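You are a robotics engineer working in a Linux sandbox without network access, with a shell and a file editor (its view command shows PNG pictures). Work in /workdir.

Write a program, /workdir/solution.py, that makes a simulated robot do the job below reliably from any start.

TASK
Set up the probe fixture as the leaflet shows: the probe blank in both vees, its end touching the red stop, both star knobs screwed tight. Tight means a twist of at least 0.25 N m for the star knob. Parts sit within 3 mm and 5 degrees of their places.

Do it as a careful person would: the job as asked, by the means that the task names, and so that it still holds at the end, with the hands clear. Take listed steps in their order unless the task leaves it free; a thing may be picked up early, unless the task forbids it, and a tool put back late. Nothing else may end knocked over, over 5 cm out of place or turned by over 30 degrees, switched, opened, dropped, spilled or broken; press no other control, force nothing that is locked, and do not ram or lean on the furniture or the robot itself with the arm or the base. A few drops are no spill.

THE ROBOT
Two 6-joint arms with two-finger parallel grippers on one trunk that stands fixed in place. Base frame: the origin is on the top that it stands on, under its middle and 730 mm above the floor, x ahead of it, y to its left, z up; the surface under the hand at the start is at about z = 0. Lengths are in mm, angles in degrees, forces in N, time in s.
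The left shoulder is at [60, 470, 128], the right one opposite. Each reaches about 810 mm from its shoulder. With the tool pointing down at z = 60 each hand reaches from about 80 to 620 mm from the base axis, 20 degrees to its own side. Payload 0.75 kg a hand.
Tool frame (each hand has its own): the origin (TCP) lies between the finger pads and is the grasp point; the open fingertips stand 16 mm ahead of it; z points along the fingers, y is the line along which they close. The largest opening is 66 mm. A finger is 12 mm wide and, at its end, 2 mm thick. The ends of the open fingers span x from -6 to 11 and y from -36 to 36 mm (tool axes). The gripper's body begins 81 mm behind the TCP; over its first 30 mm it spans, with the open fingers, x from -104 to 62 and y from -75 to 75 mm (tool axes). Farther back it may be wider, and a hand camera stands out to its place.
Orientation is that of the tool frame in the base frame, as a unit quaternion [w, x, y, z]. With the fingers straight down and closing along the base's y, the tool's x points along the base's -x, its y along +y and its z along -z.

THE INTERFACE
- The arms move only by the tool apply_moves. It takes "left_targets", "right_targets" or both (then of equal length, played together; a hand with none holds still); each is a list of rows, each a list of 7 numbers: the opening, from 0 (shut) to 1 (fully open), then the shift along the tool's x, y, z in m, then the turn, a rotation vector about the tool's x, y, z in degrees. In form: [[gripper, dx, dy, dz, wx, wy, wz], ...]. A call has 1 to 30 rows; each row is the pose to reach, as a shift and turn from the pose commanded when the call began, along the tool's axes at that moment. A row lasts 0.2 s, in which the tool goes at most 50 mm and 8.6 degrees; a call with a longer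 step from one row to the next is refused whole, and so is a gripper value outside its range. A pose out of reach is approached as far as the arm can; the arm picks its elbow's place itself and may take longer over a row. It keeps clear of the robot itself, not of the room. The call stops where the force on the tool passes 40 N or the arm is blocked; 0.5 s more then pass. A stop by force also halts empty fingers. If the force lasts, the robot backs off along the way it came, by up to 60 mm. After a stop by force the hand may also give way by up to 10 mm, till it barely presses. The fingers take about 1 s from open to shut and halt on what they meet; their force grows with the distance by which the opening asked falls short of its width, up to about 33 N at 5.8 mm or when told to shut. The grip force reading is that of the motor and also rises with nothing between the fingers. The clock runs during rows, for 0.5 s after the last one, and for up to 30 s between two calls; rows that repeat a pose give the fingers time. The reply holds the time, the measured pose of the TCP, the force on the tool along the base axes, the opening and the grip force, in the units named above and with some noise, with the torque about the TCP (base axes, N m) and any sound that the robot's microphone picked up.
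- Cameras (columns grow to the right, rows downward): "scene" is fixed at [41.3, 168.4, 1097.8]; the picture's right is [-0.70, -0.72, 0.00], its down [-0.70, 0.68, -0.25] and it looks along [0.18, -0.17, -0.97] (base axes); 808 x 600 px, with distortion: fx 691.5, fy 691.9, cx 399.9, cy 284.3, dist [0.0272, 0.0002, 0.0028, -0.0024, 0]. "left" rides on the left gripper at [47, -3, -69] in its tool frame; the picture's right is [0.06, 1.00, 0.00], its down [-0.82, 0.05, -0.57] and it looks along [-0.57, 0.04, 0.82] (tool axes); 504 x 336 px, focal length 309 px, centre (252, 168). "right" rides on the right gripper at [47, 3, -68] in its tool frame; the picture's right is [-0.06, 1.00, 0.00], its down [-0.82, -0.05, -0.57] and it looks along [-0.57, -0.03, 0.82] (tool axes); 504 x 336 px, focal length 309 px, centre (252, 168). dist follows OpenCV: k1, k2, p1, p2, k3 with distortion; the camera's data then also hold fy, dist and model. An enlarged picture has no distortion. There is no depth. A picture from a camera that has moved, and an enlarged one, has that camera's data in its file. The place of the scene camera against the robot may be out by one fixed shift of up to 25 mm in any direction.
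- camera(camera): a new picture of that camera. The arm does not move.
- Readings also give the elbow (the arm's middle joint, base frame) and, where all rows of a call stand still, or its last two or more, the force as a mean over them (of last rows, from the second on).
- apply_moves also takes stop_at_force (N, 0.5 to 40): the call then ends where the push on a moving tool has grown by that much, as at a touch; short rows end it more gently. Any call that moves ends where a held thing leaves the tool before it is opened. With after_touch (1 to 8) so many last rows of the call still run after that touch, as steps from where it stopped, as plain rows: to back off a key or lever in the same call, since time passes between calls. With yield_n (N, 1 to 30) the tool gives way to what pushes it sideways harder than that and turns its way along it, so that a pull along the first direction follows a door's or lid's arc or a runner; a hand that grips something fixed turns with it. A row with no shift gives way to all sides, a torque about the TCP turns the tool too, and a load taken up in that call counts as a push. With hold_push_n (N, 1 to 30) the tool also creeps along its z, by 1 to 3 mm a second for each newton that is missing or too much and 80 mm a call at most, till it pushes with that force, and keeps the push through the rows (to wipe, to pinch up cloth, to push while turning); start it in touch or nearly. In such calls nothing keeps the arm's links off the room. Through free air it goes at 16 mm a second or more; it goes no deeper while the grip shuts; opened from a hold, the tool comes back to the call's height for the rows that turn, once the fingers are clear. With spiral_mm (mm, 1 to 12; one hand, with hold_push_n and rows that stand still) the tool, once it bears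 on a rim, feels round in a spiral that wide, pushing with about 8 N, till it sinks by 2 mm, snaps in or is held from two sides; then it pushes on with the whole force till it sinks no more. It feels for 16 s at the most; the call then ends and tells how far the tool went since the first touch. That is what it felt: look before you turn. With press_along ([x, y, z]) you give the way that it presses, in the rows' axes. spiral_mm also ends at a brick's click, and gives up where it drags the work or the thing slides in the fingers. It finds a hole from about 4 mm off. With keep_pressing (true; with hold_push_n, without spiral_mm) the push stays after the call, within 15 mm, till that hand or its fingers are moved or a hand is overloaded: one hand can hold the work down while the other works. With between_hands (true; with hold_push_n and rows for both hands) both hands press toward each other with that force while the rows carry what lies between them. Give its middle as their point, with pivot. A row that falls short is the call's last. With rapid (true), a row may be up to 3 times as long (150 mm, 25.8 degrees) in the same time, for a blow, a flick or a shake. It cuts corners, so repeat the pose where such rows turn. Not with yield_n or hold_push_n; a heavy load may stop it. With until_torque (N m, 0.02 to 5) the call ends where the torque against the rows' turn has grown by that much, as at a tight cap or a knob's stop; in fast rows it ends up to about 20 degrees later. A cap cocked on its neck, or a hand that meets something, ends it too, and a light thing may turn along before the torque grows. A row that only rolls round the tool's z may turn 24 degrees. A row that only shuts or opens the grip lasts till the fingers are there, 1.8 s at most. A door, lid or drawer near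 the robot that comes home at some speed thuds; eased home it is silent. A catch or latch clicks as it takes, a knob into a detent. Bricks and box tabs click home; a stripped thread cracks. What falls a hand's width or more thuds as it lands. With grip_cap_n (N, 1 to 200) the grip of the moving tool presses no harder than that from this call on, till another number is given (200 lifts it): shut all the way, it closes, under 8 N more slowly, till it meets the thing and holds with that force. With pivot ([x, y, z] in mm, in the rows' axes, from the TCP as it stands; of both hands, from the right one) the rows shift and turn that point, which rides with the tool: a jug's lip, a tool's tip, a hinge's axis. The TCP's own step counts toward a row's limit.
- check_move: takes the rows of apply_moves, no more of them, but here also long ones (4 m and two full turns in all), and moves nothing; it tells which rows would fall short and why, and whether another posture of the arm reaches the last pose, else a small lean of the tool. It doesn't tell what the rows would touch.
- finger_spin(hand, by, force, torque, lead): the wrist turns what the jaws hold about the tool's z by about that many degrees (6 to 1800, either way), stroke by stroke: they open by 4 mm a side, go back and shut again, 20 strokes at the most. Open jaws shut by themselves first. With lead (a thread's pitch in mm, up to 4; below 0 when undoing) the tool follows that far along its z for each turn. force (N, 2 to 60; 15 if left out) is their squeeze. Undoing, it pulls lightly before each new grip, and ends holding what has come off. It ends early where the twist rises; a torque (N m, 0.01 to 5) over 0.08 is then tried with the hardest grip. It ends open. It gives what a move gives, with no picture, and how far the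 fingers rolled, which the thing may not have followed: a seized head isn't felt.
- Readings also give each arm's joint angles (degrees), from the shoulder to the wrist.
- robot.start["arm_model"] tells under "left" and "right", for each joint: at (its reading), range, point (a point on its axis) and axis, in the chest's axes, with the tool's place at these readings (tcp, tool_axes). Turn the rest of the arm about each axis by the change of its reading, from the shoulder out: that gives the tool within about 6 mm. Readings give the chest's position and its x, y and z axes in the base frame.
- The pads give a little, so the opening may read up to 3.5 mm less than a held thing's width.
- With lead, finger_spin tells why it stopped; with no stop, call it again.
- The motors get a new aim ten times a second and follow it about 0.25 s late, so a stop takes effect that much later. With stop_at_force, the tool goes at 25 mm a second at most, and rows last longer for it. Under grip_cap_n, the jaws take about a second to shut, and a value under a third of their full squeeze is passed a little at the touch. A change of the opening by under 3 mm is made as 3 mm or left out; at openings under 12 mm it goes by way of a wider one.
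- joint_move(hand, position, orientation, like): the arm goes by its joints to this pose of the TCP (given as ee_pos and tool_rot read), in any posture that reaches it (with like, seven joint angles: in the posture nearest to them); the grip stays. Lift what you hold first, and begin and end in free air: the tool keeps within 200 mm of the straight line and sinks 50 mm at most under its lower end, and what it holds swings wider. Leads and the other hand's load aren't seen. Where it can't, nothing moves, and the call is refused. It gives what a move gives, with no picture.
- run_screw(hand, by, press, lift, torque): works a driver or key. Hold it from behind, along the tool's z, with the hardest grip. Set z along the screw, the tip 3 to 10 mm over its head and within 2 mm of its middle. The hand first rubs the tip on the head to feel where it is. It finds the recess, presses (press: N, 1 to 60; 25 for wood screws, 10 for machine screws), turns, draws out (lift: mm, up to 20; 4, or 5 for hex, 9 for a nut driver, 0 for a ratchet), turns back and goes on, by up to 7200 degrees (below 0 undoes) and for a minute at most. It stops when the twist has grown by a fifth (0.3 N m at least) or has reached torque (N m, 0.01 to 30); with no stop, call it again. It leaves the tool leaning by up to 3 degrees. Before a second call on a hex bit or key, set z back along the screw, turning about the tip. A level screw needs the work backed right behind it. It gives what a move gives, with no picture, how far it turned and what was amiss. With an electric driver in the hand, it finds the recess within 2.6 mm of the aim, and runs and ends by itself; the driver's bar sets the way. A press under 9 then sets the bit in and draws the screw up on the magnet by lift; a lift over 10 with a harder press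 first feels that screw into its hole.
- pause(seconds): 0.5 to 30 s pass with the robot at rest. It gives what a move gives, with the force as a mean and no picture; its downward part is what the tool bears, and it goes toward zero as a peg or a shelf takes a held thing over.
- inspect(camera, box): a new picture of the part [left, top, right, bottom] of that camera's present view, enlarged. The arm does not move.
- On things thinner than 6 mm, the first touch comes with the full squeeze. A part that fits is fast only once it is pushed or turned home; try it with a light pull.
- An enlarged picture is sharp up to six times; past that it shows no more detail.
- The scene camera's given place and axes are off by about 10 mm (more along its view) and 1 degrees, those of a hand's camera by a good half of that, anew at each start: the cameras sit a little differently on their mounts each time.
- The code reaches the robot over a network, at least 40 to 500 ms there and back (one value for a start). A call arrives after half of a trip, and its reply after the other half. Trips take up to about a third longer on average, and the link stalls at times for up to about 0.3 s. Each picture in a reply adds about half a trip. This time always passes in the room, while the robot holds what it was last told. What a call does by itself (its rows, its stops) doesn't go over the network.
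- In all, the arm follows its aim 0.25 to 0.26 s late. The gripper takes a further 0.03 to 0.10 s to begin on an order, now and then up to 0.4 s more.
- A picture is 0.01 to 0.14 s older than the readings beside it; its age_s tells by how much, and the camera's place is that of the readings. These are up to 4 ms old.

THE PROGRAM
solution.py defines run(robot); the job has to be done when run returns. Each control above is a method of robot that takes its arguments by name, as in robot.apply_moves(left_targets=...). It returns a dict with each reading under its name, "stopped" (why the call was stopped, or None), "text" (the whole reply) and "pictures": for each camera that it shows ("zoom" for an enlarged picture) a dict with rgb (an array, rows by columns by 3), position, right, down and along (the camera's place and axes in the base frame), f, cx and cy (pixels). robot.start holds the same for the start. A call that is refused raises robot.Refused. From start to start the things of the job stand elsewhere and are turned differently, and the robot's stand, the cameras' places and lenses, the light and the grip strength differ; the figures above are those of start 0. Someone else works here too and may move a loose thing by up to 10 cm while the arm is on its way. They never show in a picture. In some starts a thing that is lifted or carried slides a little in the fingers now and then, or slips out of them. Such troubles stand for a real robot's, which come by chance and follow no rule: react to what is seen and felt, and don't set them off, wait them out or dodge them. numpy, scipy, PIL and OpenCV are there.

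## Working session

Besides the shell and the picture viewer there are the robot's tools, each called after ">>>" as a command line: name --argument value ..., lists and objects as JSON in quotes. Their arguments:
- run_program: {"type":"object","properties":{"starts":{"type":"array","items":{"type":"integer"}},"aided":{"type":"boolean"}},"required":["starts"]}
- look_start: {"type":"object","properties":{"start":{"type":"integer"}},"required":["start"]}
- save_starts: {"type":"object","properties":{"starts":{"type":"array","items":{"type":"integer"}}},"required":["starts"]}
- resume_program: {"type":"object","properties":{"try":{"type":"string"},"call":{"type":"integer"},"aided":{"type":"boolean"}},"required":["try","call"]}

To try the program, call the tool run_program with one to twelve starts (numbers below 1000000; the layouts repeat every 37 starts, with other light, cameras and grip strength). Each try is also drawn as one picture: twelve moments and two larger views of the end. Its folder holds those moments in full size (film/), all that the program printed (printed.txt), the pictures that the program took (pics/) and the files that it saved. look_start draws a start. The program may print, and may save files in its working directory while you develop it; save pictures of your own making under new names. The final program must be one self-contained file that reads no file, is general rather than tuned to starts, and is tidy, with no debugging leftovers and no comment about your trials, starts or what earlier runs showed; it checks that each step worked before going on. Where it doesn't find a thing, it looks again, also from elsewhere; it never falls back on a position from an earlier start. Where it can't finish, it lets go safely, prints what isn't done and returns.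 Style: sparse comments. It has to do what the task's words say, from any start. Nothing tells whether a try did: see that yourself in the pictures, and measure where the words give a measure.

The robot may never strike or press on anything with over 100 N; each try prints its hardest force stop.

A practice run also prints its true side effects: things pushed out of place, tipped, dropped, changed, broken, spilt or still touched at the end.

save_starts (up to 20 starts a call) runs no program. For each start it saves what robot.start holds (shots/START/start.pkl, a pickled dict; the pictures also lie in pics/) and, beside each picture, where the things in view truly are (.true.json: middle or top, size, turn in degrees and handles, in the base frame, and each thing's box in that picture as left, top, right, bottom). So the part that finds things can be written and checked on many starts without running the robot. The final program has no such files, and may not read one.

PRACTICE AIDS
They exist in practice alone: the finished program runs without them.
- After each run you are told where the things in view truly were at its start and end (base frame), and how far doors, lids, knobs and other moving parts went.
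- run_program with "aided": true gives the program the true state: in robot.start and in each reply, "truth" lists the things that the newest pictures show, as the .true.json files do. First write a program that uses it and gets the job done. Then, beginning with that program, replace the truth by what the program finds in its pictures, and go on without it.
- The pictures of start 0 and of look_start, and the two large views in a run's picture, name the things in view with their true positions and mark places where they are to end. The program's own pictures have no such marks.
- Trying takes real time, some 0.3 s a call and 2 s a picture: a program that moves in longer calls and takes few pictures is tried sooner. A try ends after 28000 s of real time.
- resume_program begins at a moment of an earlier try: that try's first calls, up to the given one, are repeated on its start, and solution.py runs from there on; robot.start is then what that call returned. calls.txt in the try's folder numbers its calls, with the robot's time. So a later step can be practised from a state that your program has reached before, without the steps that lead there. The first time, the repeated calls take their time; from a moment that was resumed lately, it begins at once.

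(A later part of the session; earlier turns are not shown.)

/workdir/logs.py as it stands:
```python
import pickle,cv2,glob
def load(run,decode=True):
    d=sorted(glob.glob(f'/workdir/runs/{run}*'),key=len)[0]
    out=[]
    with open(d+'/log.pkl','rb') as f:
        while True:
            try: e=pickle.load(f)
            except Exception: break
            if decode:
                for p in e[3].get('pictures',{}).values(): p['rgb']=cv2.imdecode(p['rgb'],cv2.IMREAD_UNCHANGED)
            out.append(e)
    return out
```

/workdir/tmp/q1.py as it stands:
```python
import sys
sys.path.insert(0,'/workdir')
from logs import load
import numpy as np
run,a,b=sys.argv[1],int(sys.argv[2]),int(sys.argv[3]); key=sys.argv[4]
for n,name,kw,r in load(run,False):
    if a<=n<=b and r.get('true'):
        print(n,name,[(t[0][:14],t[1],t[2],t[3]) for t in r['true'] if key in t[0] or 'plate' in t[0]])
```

```bash
cd /workdir; export OMP_NUM_THREADS=1; python tr.py 015_start36 397 400 827; awk -F'|' '$1>=385 && $1<=412' runs/015_start36/log.txt | cut -c1-150;  python tmp/q1.py 015_start36 385 412 vee | cut -c1-250;  tail -qn1 tmp/rp*.log | cut -c1-80
```

```text
385|664 examine vee block [ 171.47 -139.23   13.68] moved [ 0.19  0.08 -0.52] tilt 90 score 0.68 T2
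385|664 plan vee block right cost 7.5 tilts 40 50 relay [271. -49.   0.]
388|679   near 40 [ 0.01 -0.27  0.01] share 0.72
391|682   near 14 [-0.04 -0.13  0.03] share 0.68
393|686   at grasp [-0.73  0.8  -1.55] opening 66
394|687   at grasp [ 0.08  0.26 -1.21]
395|688   shut w 51.9 off 0.2 [-0.21  0.   -0.11]
397|691   gauge 0 [0.91 0.87 0.89 0.6 ] [ 0.57 -0.05  0.39] [0.25 4.53 0.15] w 51.9
400|697   gauge 0 [0.61 0.62 0.35 0.28] [-0.67  0.04  1.03] [-0.1  -1.12 -0.02] w 51.9
403|702   set down -0.43369037209477523 [-0.3, -2.6, 2.0]
409|712 examine vee block [270.07 -47.69  11.59] moved [-1.16  0.55  1.02] tilt 0 score 0.74 T1
409|712 plan vee block left cost 0.0 tilts 0 0  [397.85  53.97  22.  ]
385 inspect [('tooling plate', [356.0, 85.0, 37.0], 0, -4.0), ('dowelled vee b', [304.0, 63.0, 33.0], 0, -4.0), ('dowelled vee b', [178.0, -138.0, 14.0], 90, -90.0)]
388 inspect [('tooling plate', [356.0, 85.0, 37.0], 0, -4.0), ('dowelled vee b', [304.0, 63.0, 33.0], 0, -4.0), ('dowelled vee b', [178.0, -138.0, 14.0], 90, -90.0)]
391 inspect [('tooling plate', [356.0, 85.0, 37.0], 0, -4.0), ('dowelled vee b', [304.0, 63.0, 33.0], 0, -4.0), ('dowelled vee b', [178.0, -138.0, 14.0], 90, -90.0)]
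397 inspect [('tooling plate', [356.0, 85.0, 37.0], 0, -4.0), ('dowelled vee b', [304.0, 63.0, 33.0], 0, -4.0), ('dowelled vee b', [178.0, -138.0, 62.0], 90, 15.0)]
400 inspect [('tooling plate', [356.0, 85.0, 37.0], 0, -4.0), ('dowelled vee b', [304.0, 63.0, 33.0], 0, -4.0), ('dowelled vee b', [277.0, -51.0, 36.0], 5, 179.0)]
407 inspect [('tooling plate', [356.0, 85.0, 37.0], 0, -4.0), ('dowelled vee b', [304.0, 63.0, 33.0], 0, -4.0), ('dowelled vee b', [276.0, -46.0, 11.0], 0, 180.0)]
409 inspect [('tooling plate', [356.0, 85.0, 37.0], 0, -4.0), ('dowelled vee b', [304.0, 63.0, 33.0], 0, -4.0), ('dowelled vee b', [276.0, -46.0, 11.0], 0, 180.0)]
t 0 cpu 176 MB 297 ['530 the heel post would not go in', '614 the probe blank is
t 0 cpu 204 MB 325 ['267 the dowel pin would not go in', '802 the washer is no l
Stopped: the right arm fell short. Not done: star knob 1 of 2, star knob 2 of 2.
t 0 cpu 209 MB 305 ['493 the end stop would not go in']
t 0 cpu 226 MB 317 ['162 the dowel pin is no longer where it was']
t 0 cpu 196 MB 268 ['235 the left arm fell short', '253 the fingers did not clos
t 0 cpu 211 MB 274 ['334 no way was found to bring the height setter to its plac
t 0 cpu 347 MB 400 ['1203 no way was found to bring the washer to its place']
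```

View /workdir/tmp/m.png

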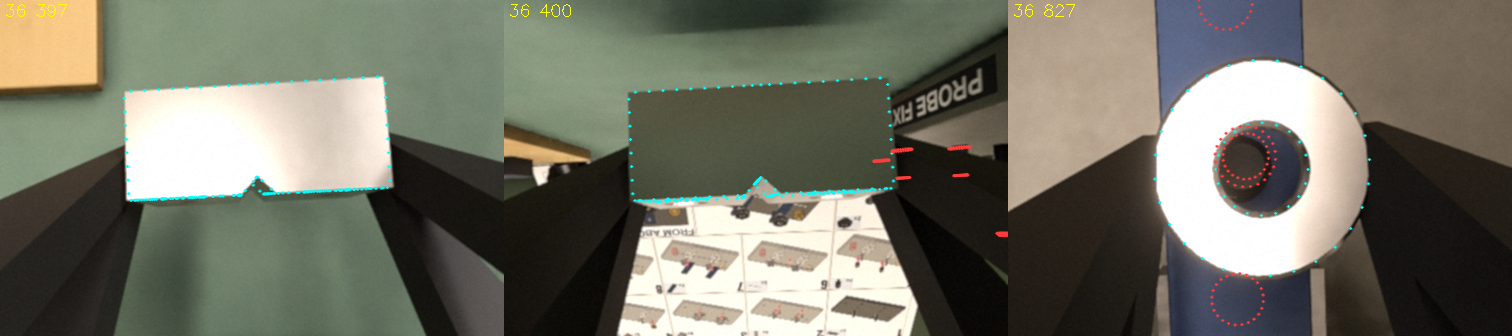

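```bash
cd /workdir; for s in 16 28 32; do echo == $s; grep -E "dowel|MISHAP|SHORT|shut w|board" runs/015_start$s/log.txt | grep -v gauge | awk -F'|' '$1<420' | cut -c1-260 | sed 's/  */ /g' | head -42; done
```

```text
== 16
19|33 SHORT [] [-26.46 -28.57 121.22 -2.41 95.63 -13.62] [-1.4, 1.2, -1.4]
36|55 board [380.78 263.75 -4.81] 0.9892241379310345
69|109 board [ 357.72 -358.15 -0.16] 0.8337004405286343
96|160 spot dowel pin [318. 171. 24.] t0 s0.69 T1; [310. 245. 24.] t0 s0.56 T2; [288. 305. 24.] t0 s0.42 T2; [259. 253. 12.] t90 s0.32 T54; [407. 229. 24.] t119 s0.16 T97;
100|196 examine dowel pin [317.18 171.91 22.35] moved [-0.37 0.52 -1.2 ] tilt 0 score 0.81 T2
100|196 plan dowel pin left cost 1.9 tilts 30 30 [441.67 -72.52 8. ]
109|207 shut w 6.8 off -0.9 [-0.07 0. 0.33]
143|250 seated dowel pin [-0.2 -0.07 -0.59] tilt 0.4 [0.74 0.42 0.42 0.4 0.36 0.74]
147|258 examine dowel pin [309.57 245.87 22.33] moved [ 0. 0.73 -1.29] tilt 0 score 0.80 T2
147|258 plan dowel pin left cost 3.8 tilts 30 30 [407.81 -75.59 8. ]
157|271 shut w 6.8 off -0.0 [-0.27 0. -0.34]
196|326 seated dowel pin [ 0.15 0.22 -0.64] tilt 0.1 [0.76 0.56 0.52 0.5 0.48 0.76]
200|334 examine dowel pin [287.3 305.73 22.54] moved [-0.27 0.49 -1.19] tilt 0 score 0.67 T2
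200|334 plan dowel pin left cost 0.2 tilts 10 10 [432.68 27.08 8. ]
209|345 shut w 6.8 off -0.2 [ 0.26 0. -0.08]
225|368 seated dowel pin [-0.07 0.17 -0.37] tilt 0.1 [0.76 0.65 0.48 0.32 0.24 0.76]
229|376 examine dowel pin [256.94 243.09 11. ] moved [-2.43 -9.7 -1.36] tilt 91 score 0.40 T56
231|381 examine dowel pin [257.9 253.93 12.85] moved [-1.47 1.13 0.49] tilt 90 score 0.48 T55
231|381 plan dowel pin left cost 6.1 tilts 40 50 [398.83 24.01 8. ]
234|388 MISHAP the dowel pin is no longer where it was
239|398 examine dowel pin [405.31 240.56 23.95] moved [-1.26 12.03 -0.23] tilt 0 score 0.21 T94
241|405 examine dowel pin [404.01 240.7 23.72] moved [-2.56 12.17 -0.46] tilt 103 score 0.12 T93
245|412 examine dowel pin [259.67 266. 10.4 ] moved [ 1.78 12.07 -2.45] tilt 90 score 0.42 T52
247|417 examine dowel pin [259.7 262.47 11.2 ] moved [ 1.8 8.54 -1.64] tilt 90 score 0.44 T54
247|417 plan dowel pin left cost 12.0 tilts 0 0 relay [250.39 50.39 3.95]
250|427 MISHAP the dowel pin is no longer where it was
255|434 examine dowel pin [261.92 276.9 12.71] moved [ 2.22 14.43 1.51] tilt 90 score 0.45 T41
257|442 examine dowel pin [257.52 255.08 12.83] moved [-2.18 -7.39 1.62] tilt 90 score 0.34 T56
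267|459 spot dowel pin [262. 278. 11.] t94 s0.30 T41; [261. 265. 10.] t90 s0.24 T52; [372. 300. 35.] t54 s0.24 T82;
271|468 examine dowel pin [259.29 259.34 10.95] moved [ -3.01 -19.11 -0.05] tilt 91 score 0.51 T55
273|472 examine dowel pin [261.15 281.49 10.9 ] moved [-1.15 3.04 -0.1 ] tilt 91 score 0.43 T40
273|472 plan dowel pin left cost 12.0 tilts 1 0 relay [250.39 50.39 3.95]
276|481 MISHAP the dowel pin is no longer where it was
281|488 examine dowel pin [260.59 259.8 12.8 ] moved [ 0.06 -5.45 2.45] tilt 90 score 0.45 T54
283|495 examine dowel pin [257.54 254.12 11.48] moved [ -2.99 -11.13 1.13] tilt 91 score 0.40 T56
287|502 examine dowel pin [374.06 308.39 33.36] moved [ 2.1 8.18 -1.79] tilt 5 score 0.20 T85
289|509 examine dowel pin [370.66 308.53 31.49] moved [-1.3 8.31 -3.66] tilt 17 score 0.09 T82
293|515 examine dowel pin [262.99 287.68 10.92] moved [1.84 6.19 0.02] tilt 89 score 0.43 T35
295|523 examine dowel pin [258.53 264.57 11.42] moved [ -2.62 -16.92 0.52] tilt 89 score 0.50 T53
295|523 plan dowel pin left cost 11.9 tilts 1 0 relay [250.39 50.39 3.95]
304|540 shut w 0.0 off 1.0 [ 0.1 -0. 0.18]
304|540 MISHAP the fingers did not close on the dowel pin as they should
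== 28
36|55 board [318.82 260.19 -0.59] 0.9359916054564533
69|109 board [ 315.9 -352.01 0.5 ] 0.8307322929171669
96|159 spot dowel pin [211. 357. 24.] t0 s0.76 T1; [274. 208. 24.] t0 s0.65 T0; [295. 160. 24.] t0 s0.63 T0; [199. 249. 13.] t90 s0.47 T86; [200. 280. 13.] t90 s0.42 T79; [340. 394. 15.] t0 s0.36 T134;
100|196 examine dowel pin [210.97 357.04 23.53] moved [-0.3 0.39 -0.12] tilt 0 score 0.47 T1
102|201 examine dowel pin [210.9 356.91 23.6 ] moved [-0.37 0.26 -0.05] tilt 0 score 0.65 T1
102|201 plan dowel pin left cost 0.3 tilts 10 10 [174.92 12.62 8. ]
111|213 shut w 6.6 off 0.1 [-0.07 0. 0.2 ]
127|236 seated dowel pin [ 0.13 0.07 -0.59] tilt 0.3 [0.81 0.59 0.42 0.31 0.34 0.81]
131|244 examine dowel pin [273.26 208.96 23.52] moved [-0.45 0.51 -0.27] tilt 0 score 0.82 T1
131|244 plan dowel pin left cost 0.1 tilts 0 0 [207.14 23.48 8. ]
140|256 shut w 6.6 off -0.2 [-0.07 0. -0.07]
175|304 seated dowel pin [ 0.04 -0.07 10.36] tilt 0.3 [0.3 0.31 0.3 0.27 0.22 0.21]
177|308 seated dowel pin [ 0.13 -0.16 11.18] tilt 0.2 [0.27 0.26 0.26 0.27 0.2 0.19]
181|313 examine dowel pin [210.94 19.77 36.67] moved [ 4.03 -0.65 -2.59] tilt 0 score 0.78 T0
181|313 plan dowel pin left cost 0.1 tilts 0 0 [207.16 23.48 8. ]
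190|327 shut w 6.6 off 0.9 [-0.05 0. 0.23]
206|350 seated dowel pin [ 0.23 0.12 -0.43] tilt 0.2 [0.65 0.42 0.37 0.28 0.28 0.65]
210|357 examine dowel pin [294.55 160.56 23.65] moved [ 0.04 0.12 -0.1 ] tilt 0 score 0.64 T1
210|357 plan dowel pin left cost 0.2 tilts 10 10 [206.9 -82.15 8. ]
219|370 shut w 6.6 off 0.2 [ 0.37 0. -0.25]
235|392 seated dowel pin [ 0.19 -0.27 -0.25] tilt 0.3 [0.75 0.73 0.55 0.24 0.3 0.75]
239|401 examine dowel pin [196.86 262.32 12.88] moved [-2.58 13.7 -0.55] tilt 90 score 0.59 T94
241|407 examine dowel pin [199.52 245.43 12.76] moved [ 0.09 -3.19 -0.67] tilt 90 score 0.49 T84
241|407 plan dowel pin right cost 6.0 tilts 45 45 [239.11 -71.29 8. ]
251|427 shut w 0.0 off 1.7 [ 0.2 0. -0.15]
251|427 MISHAP the fingers did not close on the dowel pin as they should
258|440 examine dowel pin [193.09 276.14 16.93] moved [-6.44 -3.59 3.49] tilt 90 score 0.52 T83
260|444 examine dowel pin [196.91 279.85 12.61] moved [-2.62 0.13 -0.82] tilt 90 score 0.42 T79
264|451 examine dowel pin [331.62 379.95 12.95] moved [ -8.72 -14.14 -2.17] tilt 90 score 0.00 T122
268|460 examine dowel pin [198.98 262.03 11.37] moved [-0.7 16.6 -1.42] tilt 90 score 0.57 T93
270|463 examine dowel pin [198.44 244.1 12.94] moved [-1.24 -1.33 0.15] tilt 90 score 0.49 T84
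270|463 plan dowel pin left cost 6.1 tilts 45 45 [239.11 -71.29 8. ]
274|474 MISHAP the dowel pin is no longer where it was
279|483 examine dowel pin [196.72 254.74 13.07] moved [-1.71 10.64 0.13] tilt 90 score 0.63 T90
281|489 examine dowel pin [199.37 245.14 12.99] moved [0.93 1.04 0.05] tilt 90 score 0.51 T84
281|489 plan dowel pin left cost 6.1 tilts 45 45 [239.11 -71.29 8. ]
291|507 shut w 0.0 off -2.1 [-0.37 0. 0.16]
291|507 MISHAP the fingers did not close on the dowel pin as they should
297|517 examine dowel pin [197.46 254.32 13.02] moved [-1.97 9.36 0.1 ] tilt 90 score 0.65 T90
299|523 examine dowel pin [200.24 260.65 12.85] moved [ 0.8 15.7 -0.08] tilt 90 score 0.54 T91
299|523 plan dowel pin left cost 6.1 tilts 45 45 [239.11 -71.29 8. ]
309|542 shut w 0.0 off 0.0 [ 0.3 -0. 0.15]
== 32
19|33 SHORT [] [-19.76 -34.92 128.06 -2.68 97.47 -18.25] [-2.2, 2.6, -1.6]
36|56 board [325.69 275.27 1.55] 0.8952618453865336
69|112 board [ 318. -367.66 0.21] 0.9072847682119205
96|164 spot dowel pin [291. 197. 24.] t0 s0.72 T1; [251. 369. 24.] t0 s0.54 T1; [249. 239. 24.] t0 s0.44 T1; [ 89. 365. 15.] t0 s0.44 T1; [199. 277. 13.] t90 s0.42 T64; [199. 256. 13.] t90 s0.41 T55;
100|200 examine dowel pin [290.61 197.06 23.78] moved [ 0.06 0.13 -0.15] tilt 0 score 0.70 T1
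100|200 plan dowel pin left cost 0.2 tilts 10 10 [313.74 -46.53 8. ]
110|214 shut w 6.6 off -0.1 [ 0.02 -0. 0.03]
126|235 seated dowel pin [ 0.63 0.05 -0.36] tilt 0.2 [0.81 0.6 0.41 0.33 0.3 0.81]
130|244 examine dowel pin [250.73 369.46 23.57] moved [-0.12 0.49 -0.08] tilt 0 score 0.36 T1
132|250 examine dowel pin [250.79 369.34 23.59] moved [-0.07 0.38 -0.06] tilt 0 score 0.61 T1
132|250 plan dowel pin left cost 0.3 tilts 10 10 [285.4 -65.31 8. ]
141|263 shut w 6.6 off 0.5 [ 0.05 0. -0.39]
167|300 seated dowel pin [ 0.1 0.06 11.76] tilt 0.3 [0.27 0.19 0.19 0.2 0.2 0.18]
169|305 seated dowel pin [-0. 0.05 12.06] tilt 0.4 [0.23 0.16 0.19 0.18 0.16 0.15]
173|312 examine dowel pin [288.86 -70.67 37.17] moved [ 2.29 -0.08 -9.25] tilt 0 score 0.77 T0
173|312 plan dowel pin right cost 0.0 tilts 0 0 [285.41 -65.32 8. ]
183|330 shut w 6.6 off 0.6 [ 0.1 -0. 0.17]
199|352 seated dowel pin [-0.12 -0.15 0.25] tilt 0.1 [0.78 0.75 0.44 0.26 0.35 0.78]
204|365 examine dowel pin [248.97 239.36 23.84] moved [0.09 0.18 0.01] tilt 0 score 0.82 T1
204|365 plan dowel pin left cost 0.0 tilts 0 0 [258.58 36.83 8. ]
213|380 shut w 6.6 off 0.1 [ 0.01 0. -0.22]
229|401 seated dowel pin [0.18 0.29 0.3 ] tilt 0.3 [0.72 0.66 0.4 0.21 0.26 0.72]
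233|412 examine dowel pin [ 89.53 364.34 15.15] moved [ 0.79 -0.35 0.32] tilt 0 score 0.71 T0
233|412 plan dowel pin left cost 5.4 tilts 40 40 [230.22 18.07 8. ]
234|418 SHORT ["left hand out of reach, approached as far as the arm can: row 17 (row 17: the arm would meet the robot's body; short by 1.0 mm and 6.0 degrees)"] [-70.57 -10.01 138.79 -5.66 87.81 44.74] [-1.6, 3.4, -0.3]
235|418 MISHAP the left arm fell short
240|425 examine dowel pin [199.51 262.9 12.81] moved [ 0.87 -13.74 -0.27] tilt 90 score 0.53 T57
242|430 examine dowel pin [199.39 267.01 13.3 ] moved [ 0.75 -9.63 0.22] tilt 90 score 0.52 T58
242|430 plan dowel pin left cost 6.0 tilts 45 45 [230.22 18.07 8. ]
253|451 shut w 0.0 off 0.7 [ 0.4 0. -0.14]
253|451 MISHAP the fingers did not close on the dowel pin as they should
259|461 examine dowel pin [198.32 248.1 16.51] moved [-0.26 -7.58 3.39] tilt 90 score 0.59 T52
261|466 examine dowel pin [198.11 257.35 18.1 ] moved [-0.47 1.67 4.98] tilt 81 score 0.35 T55
265|477 examine dowel pin [ 89.41 364.22 14.86] moved [-0.11 -0.11 -0.29] tilt 0 score 0.64 T0
265|477 plan dowel pin left cost 6.8 tilts 40 40 [230.22 18.07 8. ]
266|484 SHORT ["left hand out of reach, approached as far as the arm can: row 22 (row 22: the arm would meet the robot's body; short by 1.0 mm and 9.0 degrees)"] [-58.99 -9.38 138.95 -11.24 88.34 18.46] [0.1, 1.3, -0.5]
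267|485 MISHAP the left arm fell short
272|494 examine dowel pin [199.04 278.05 12.9 ] moved [-0.49 11.42 -0.16] tilt 90 score 0.50 T65
274|498 examine dowel pin [198.86 268.78 13.1 ] moved [-0.68 2.16 0.03] tilt 90 score 0.48 T60
274|498 plan dowel pin right cost 6.7 tilts 50 40 [230.22 18.07 8. ]
284|517 shut w 0.0 off -0.1 [ 0.04 -0. 0.17]
284|517 MISHAP the fingers did not close on the dowel pin as they should
```

```bash
cd /workdir && wc -l src/*.py && ps aux | grep python | head
```

```text
   132 src/a_base.py
   210 src/b_sight.py
   276 src/c_calib.py
   159 src/d_shapes.py
    41 src/dev.py
   109 src/e_parts.py
   236 src/f_terrain.py
   160 src/g_arm.py
   180 src/h_motion.py
   233 src/i_scene.py
   360 src/j_job.py
    23 src/state.py
  2119 total
agent     6576  0.0  0.0   4320  2620 ?        S    15:24   0:00 grep python
```

```bash
cd /workdir && cat src/a_base.py src/g_arm.py
```

```text
import contextlib
import copy
import functools
import time  #D

import cv2
import numpy as np
from scipy import ndimage
from scipy.spatial.transform import Rotation

UP = np.array([0.0, 0.0, 1.0])


def unit(v):
    v = np.asarray(v, float)
    return v / np.linalg.norm(v)


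def rot(v):
    """Matrix of a rotation vector in degrees."""
    return cv2.Rodrigues(np.radians(np.asarray(v, float)))[0]


def rotvec(R):
    return Rotation.from_matrix(R).as_rotvec(degrees=True)


def frame(R=None, p=(0, 0, 0)):
    T = np.eye(4)
    if R is not None:
        T[:3, :3] = R
    T[:3, 3] = p
    return T


def inv(T):
    return frame(T[:3, :3].T, -T[:3, :3].T @ T[:3, 3])


def nudged(T, d, about):
    """A pose turned about a point by d[:3] and shifted by d[3:]."""
    R = rot(d[:3])
    return frame(R, about - R @ about + d[3:]) @ T


def apply(T, pts):
    return np.asarray(pts, float) @ T[:3, :3].T + T[:3, 3]


def shifted(T, d):
    T = np.array(T)
    T[..., :3, 3] += d
    return T


def heading(deg):
    return np.array([np.cos(np.radians(deg)), np.sin(np.radians(deg)), 0.0])


def azimuth(v):
    return np.degrees(np.arctan2(v[1], v[0]))


def wrap(a):
    return (a + 180) % 360 - 180


def angle_between(a, b):
    return np.degrees(np.arccos(np.clip(unit(a) @ unit(b), -1, 1)))


def tool_axes(yaw, lean=0.0):
    """Fingers down with the camera looking toward yaw; lean swings the fingertips that way."""
    return rot([0, 0, yaw]) @ rot([0, 180 - lean, 0])


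class Chain:
    """Kinematics of one arm: waist, shoulder, elbow, forearm roll, wrist pitch, wrist roll."""

    def __init__(self, model, chest):
        keep = [0, 1, 3, 4, 5, 6]
        pts = np.array(model["point"])[keep]
        self.shoulder = pts[1] + chest
        self.upper = np.linalg.norm(pts[2] - pts[1])
        self.fore = np.linalg.norm(pts[4] - pts[2])
        self.hand = np.linalg.norm(np.array(model["tcp"]) - pts[4])
        self.range = np.array(model["range"])[keep]
        d, out = pts[2] - pts[1], heading(azimuth(pts[4] - pts[1]))
        self.crook = np.degrees(np.arctan2(d @ out, d[2])) - model["at"][1]

    def links(self, q):
        """Joint origins, joint axes and the tool frame."""
        Rw = rot([0, 0, q[0]])
        side = Rw[:, 1]
        elbow = self.shoulder + Rw @ rot([0, q[1] + self.crook, 0]) @ UP * self.upper
        Rf = Rw @ rot([0, q[1] + q[2], 0])
        wrist = elbow + Rf[:, 2] * self.fore
        Rr = Rf @ rot([0, 0, q[3]])
        Rt = Rr @ rot([0, q[4], 0]) @ rot([0, 0, q[5]])
        origins = np.array([self.shoulder, self.shoulder, elbow, wrist, wrist, wrist])
        axes = np.array([UP, side, side, Rf[:, 2], Rr[:, 1], Rt[:, 2]])
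        return origins, axes, frame(Rt, wrist + Rt[:, 2] * self.hand)

    def forward(self, q):
        return self.links(q)[2]

    def inverse(self, T):
        """Elbow-up joint angles of one pose or many; out of reach the arm is stretched."""
        w = T[..., :3, 3] - T[..., :3, 2] * self.hand - self.shoulder
        c = np.clip(((w * w).sum(-1) - self.upper ** 2 - self.fore ** 2) / (2 * self.upper * self.fore), -1, 1)
        waist, bend = np.arctan2(w[..., 1], w[..., 0]), np.arccos(c)
        lean = np.arctan2(np.hypot(w[..., 0], w[..., 1]), w[..., 2]) - np.arctan2(self.fore * np.sin(bend), self.upper + self.fore * c)
        cw, sw, cp, sp = np.cos(waist), np.sin(waist), np.cos(lean + bend), np.sin(lean + bend)
        M = np.stack([cp * cw, cp * sw, -sp, -sw, cw, 0 * cw, sp * cw, sp * sw, cp], -1).reshape(*np.shape(c), 3, 3) @ T[..., :3, :3]
        q = np.stack([waist, lean, bend, np.arctan2(M[..., 1, 2], M[..., 0, 2]), np.arccos(np.clip(M[..., 2, 2], -1, 1)),
                      np.arctan2(M[..., 2, 1], -M[..., 2, 0])], -1)
        return np.degrees(q) + [0, -self.crook, self.crook, 0, 0, 0]

    def margin(self, q):
        """Degrees to the nearest joint limit or singular posture."""
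        limits = np.minimum(q - self.range[:, 0], self.range[:, 1] - q).min(-1)
        return np.minimum.reduce([limits, q[..., 2] - self.crook - 14, q[..., 4] - 12, 100 - np.abs(q[..., 3])])

    def overhang(self, q):
        """How far the upper arm swings out sideways behind the shoulder."""
        back = -self.upper * np.sin(np.radians(q[..., 1]))
        return -back * np.sin(np.radians(q[..., 0])) * np.sign(self.shoulder[1])


def read_pose(reply, side):
    w, x, y, z = reply[side + "_tool_rot"]
    return frame(Rotation.from_quat([x, y, z, w]).as_matrix(), reply[side + "_ee_pos"])


class Mishap(Exception):
    """A step went wrong in a way that looking again may mend."""


class OutOfReach(Mishap):
    """The arm did not get to a pose."""


class Friction:
    """How far an arm's joints trail their command; offsets and the dead bands' sizes are learnt on the way."""

    NOISE = 0.12

    def __init__(self, rig):
        self.rig, self.learnt, self.doubt = rig, np.zeros(12), np.diag([0.3] * 6 + [0.12] * 6) ** 2

    def model(self, q, way):
        load = self.rig.weight_torques(q)
        middle = np.array([0, 0.19 + 0.17 * load[0], 0.4, 0, 0.02 + 0.45 * load[3], 0])
        drag = -way * np.array([0.135, 0.465 + 0.095 * abs(load[0]), 0.45, 0.14, 0.2, 0.2])
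        return middle + drag, np.hstack([np.eye(6), np.diag(drag)])

    def lead(self, q, way):
        """The command at which the joints stop at q when they come that way."""
        lag, slopes = self.model(q, way)
        return q - lag - slopes @ self.learnt

    def unsettle(self, spread):
        self.doubt[:6, :6] += np.eye(6) * np.square(spread)

    def learn(self, q, way, error):
        H = self.model(q, way)[1][way != 0]
        S = H @ self.doubt @ H.T + self.NOISE ** 2 * np.eye(len(H))
        gain, most = self.doubt @ H.T @ np.linalg.inv(S), 2.5 * np.sqrt(np.diag(S))
        self.learnt += gain @ np.clip(error[way != 0], -most, most)
        self.doubt -= gain @ H @ self.doubt


class Arm:
    """One arm, steered in true poses; its commands lead the joints by their friction."""

    IDLE = np.array([0.06, 0.06, 0.09, 0.2, 0.2, 0.2])
    NEW_LOAD = np.array([0, 0.15, 0.08, 0, 0.08, 0])

    def __init__(self, robot, side):
        self.robot, self.side = robot, side
        self.rig = Rig(robot.start, side)
        self.chain, self.sign = self.rig.chain, 1 if side == "left" else -1
        self.grip, self.held = 1.0, None
        self.take(robot.start)
        self.aim, self.friction = self.q, Friction(self.rig)

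    def take(self, reply):
        self.reply = reply
        self.q = self.chain.inverse(read_pose(reply, self.side))
        self.width = reply[self.side + "_width"]

    @property
    def pose(self):
        return self.rig.true_pose(self.q)

    def rebase(self):
        """After a stop the robot's command is unknown; a move by the joints sets it anew."""
        self.aim = self.friction.lead(self.q, np.zeros(6))
        T = self.chain.forward(self.aim)
        x, y, z, w = Rotation.from_matrix(T[:3, :3]).as_quat().tolist()
        try:
            self.take(self.robot.joint_move(hand=self.side, position=T[:3, 3].tolist(), orientation=[w, x, y, z],
                                            like=list(self.reply[self.side + "_joint angles"])))
            self.friction.unsettle(0.06)
        except self.robot.Refused:
            log('REBASE refused')  #D
            self.friction.unsettle(1.0)

    def rows(self, poses):
        back = inv(self.chain.forward(self.aim))
        return {self.side + "_targets": [[self.grip, *(D[:3, 3] / 1000).tolist(), *rotvec(D[:3, :3]).tolist()] for D in back @ poses]}

    def send(self, aims):
        for k in range(0, len(aims), 30):
            some = aims[k:k + 30]
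            self.take(self.robot.apply_moves(**self.rows(np.array([self.chain.forward(q) for q in some]))))
            self.aim = some[-1]
            if self.reply["stopped"] or "short by" in self.reply["text"]:
                stop = self.reply["stopped"]
                log('SHORT', [l for l in self.reply['text'].split('\n') if 'short by' in l][:1], self.q, self.reply[self.side + '_ft_force'])  #D
                self.rebase()
                raise Mishap(f"the {self.side} arm was stopped: {stop}") if stop else OutOfReach(f"the {self.side} arm fell short")

    def check_reach(self, T):
        """Asks the robot whether it gets to a pose nearby without meeting itself."""
        rows = self.rows(self.chain.forward(self.friction.lead(self.rig.joints_for(T), np.zeros(6)))[None])
        if "fall short" in self.robot.check_move(**rows)["text"]:
            raise OutOfReach(f"the {self.side} arm would fall short")

    def steps(self, a, b, pace):
        """Rows from one joint vector to another, at most pace millimetres each."""
        n = 1
        while True:
            rows = np.linspace(a, b, n + 1)
            poses = [self.chain.forward(q) for q in rows]
            moves = [inv(A) @ B for A, B in zip(poses, poses[1:])]
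            over = max(max(np.linalg.norm(D[:3, 3]) / pace, np.linalg.norm(rotvec(D[:3, :3])) / 8.3) for D in moves)
            if over <= 1:
                return list(rows[1:])
            n = max(n + 1, int(n * over))

    def follow(self, path, pace=45.0, rest=1, free=True):
        """Moves through joint vectors; the first row takes up the slack, and moves in free air teach the friction."""
        ways = [np.sign(b - a) * (np.abs(b - a) > self.IDLE) for a, b in zip([self.q, *path], path)]
        rows = self.steps(self.aim, self.friction.lead(self.q, ways[0]), 45)
        for q, way in zip(path, ways):
            rows += self.steps(rows[-1], self.friction.lead(q, way), pace)
        self.friction.unsettle(0.05 * min(np.abs(path[-1] - self.q).max() / 30, 1) ** 0.5)
        self.send(rows + rows[-1:] * rest)
        note('move', side=self.side, target=path[-1], q=self.q, aim=self.aim, way=ways[-1], free=free and rest, bias=self.friction.learnt.copy(), held=self.held and self.held.kind.name, load=self.rig.weight_torques(self.q))  #D
        if free and rest:
            self.friction.learn(path[-1], ways[-1], self.q - path[-1])

    def straight(self, T, start=None):
        start = self.pose if start is None else start
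        d, turn = T[:3, 3] - start[:3, 3], rotvec(T[:3, :3] @ start[:3, :3].T)
        n = int(np.linalg.norm(d) / 25) + 1
        return [self.rig.joints_for(frame(rot(turn * k / n) @ start[:3, :3], start[:3, 3] + d * k / n)) for k in range(1, n + 1)]

    def slide(self, T, pace=20.0, free=True):
        self.follow(self.straight(T), pace, 1, free)

    def place(self, T, point=FINGERTIP, pace=6.0, free=True):
        """A short move that puts a point of the tool where T has it; wrist joints that are near enough stay."""
        q = self.rig.joints_for(T)
        q[3:] = np.where(np.abs(q - self.q) < self.IDLE, self.q, q)[3:]
        origins, axes, _ = self.chain.links(q)
        J = np.radians(np.cross(axes[:3], apply(T, point) - origins[:3])).T
        q[:3] += np.linalg.solve(J.T @ J + 0.01 * np.eye(3), J.T @ (apply(T, point) - apply(self.rig.true_pose(q), point)))
        self.follow([q], pace, 1, free)
        return apply(self.pose, point) - apply(T, point)

    def hold(self, load):
        self.held = load
        self.friction.unsettle(self.NEW_LOAD)

    def open_to(self, width):
        self.grip = float(np.clip(width / FULL_WIDTH, 0, 1))
        self.send([self.aim] * 2)

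    def look(self, point=None, span=60.0):
        """A picture, enlarged about a point to that many millimetres of height if one is given."""
        if point is None:
            picture = self.robot.camera(camera=self.side)["pictures"][self.side]
        else:
            c = apply(inv(self.rig.camera_pose(self.q)), point)
            half = np.clip(span / 2 * LENS / max(c[2], 1), 28, 168) * np.array([1.5, 1])
            middle = np.clip(c[:2] / max(c[2], 1) * LENS + [252, 168], half, [504, 336] - half)
            box = np.round([*(middle - half), *(middle + half)]).astype(int).tolist()
            picture = self.robot.inspect(camera=self.side, box=box)["pictures"]["zoom"]
        self.rig.tie(read_pose(self.reply, self.side), lens_frame(picture))
        return View(self.rig, picture, self.width)
```

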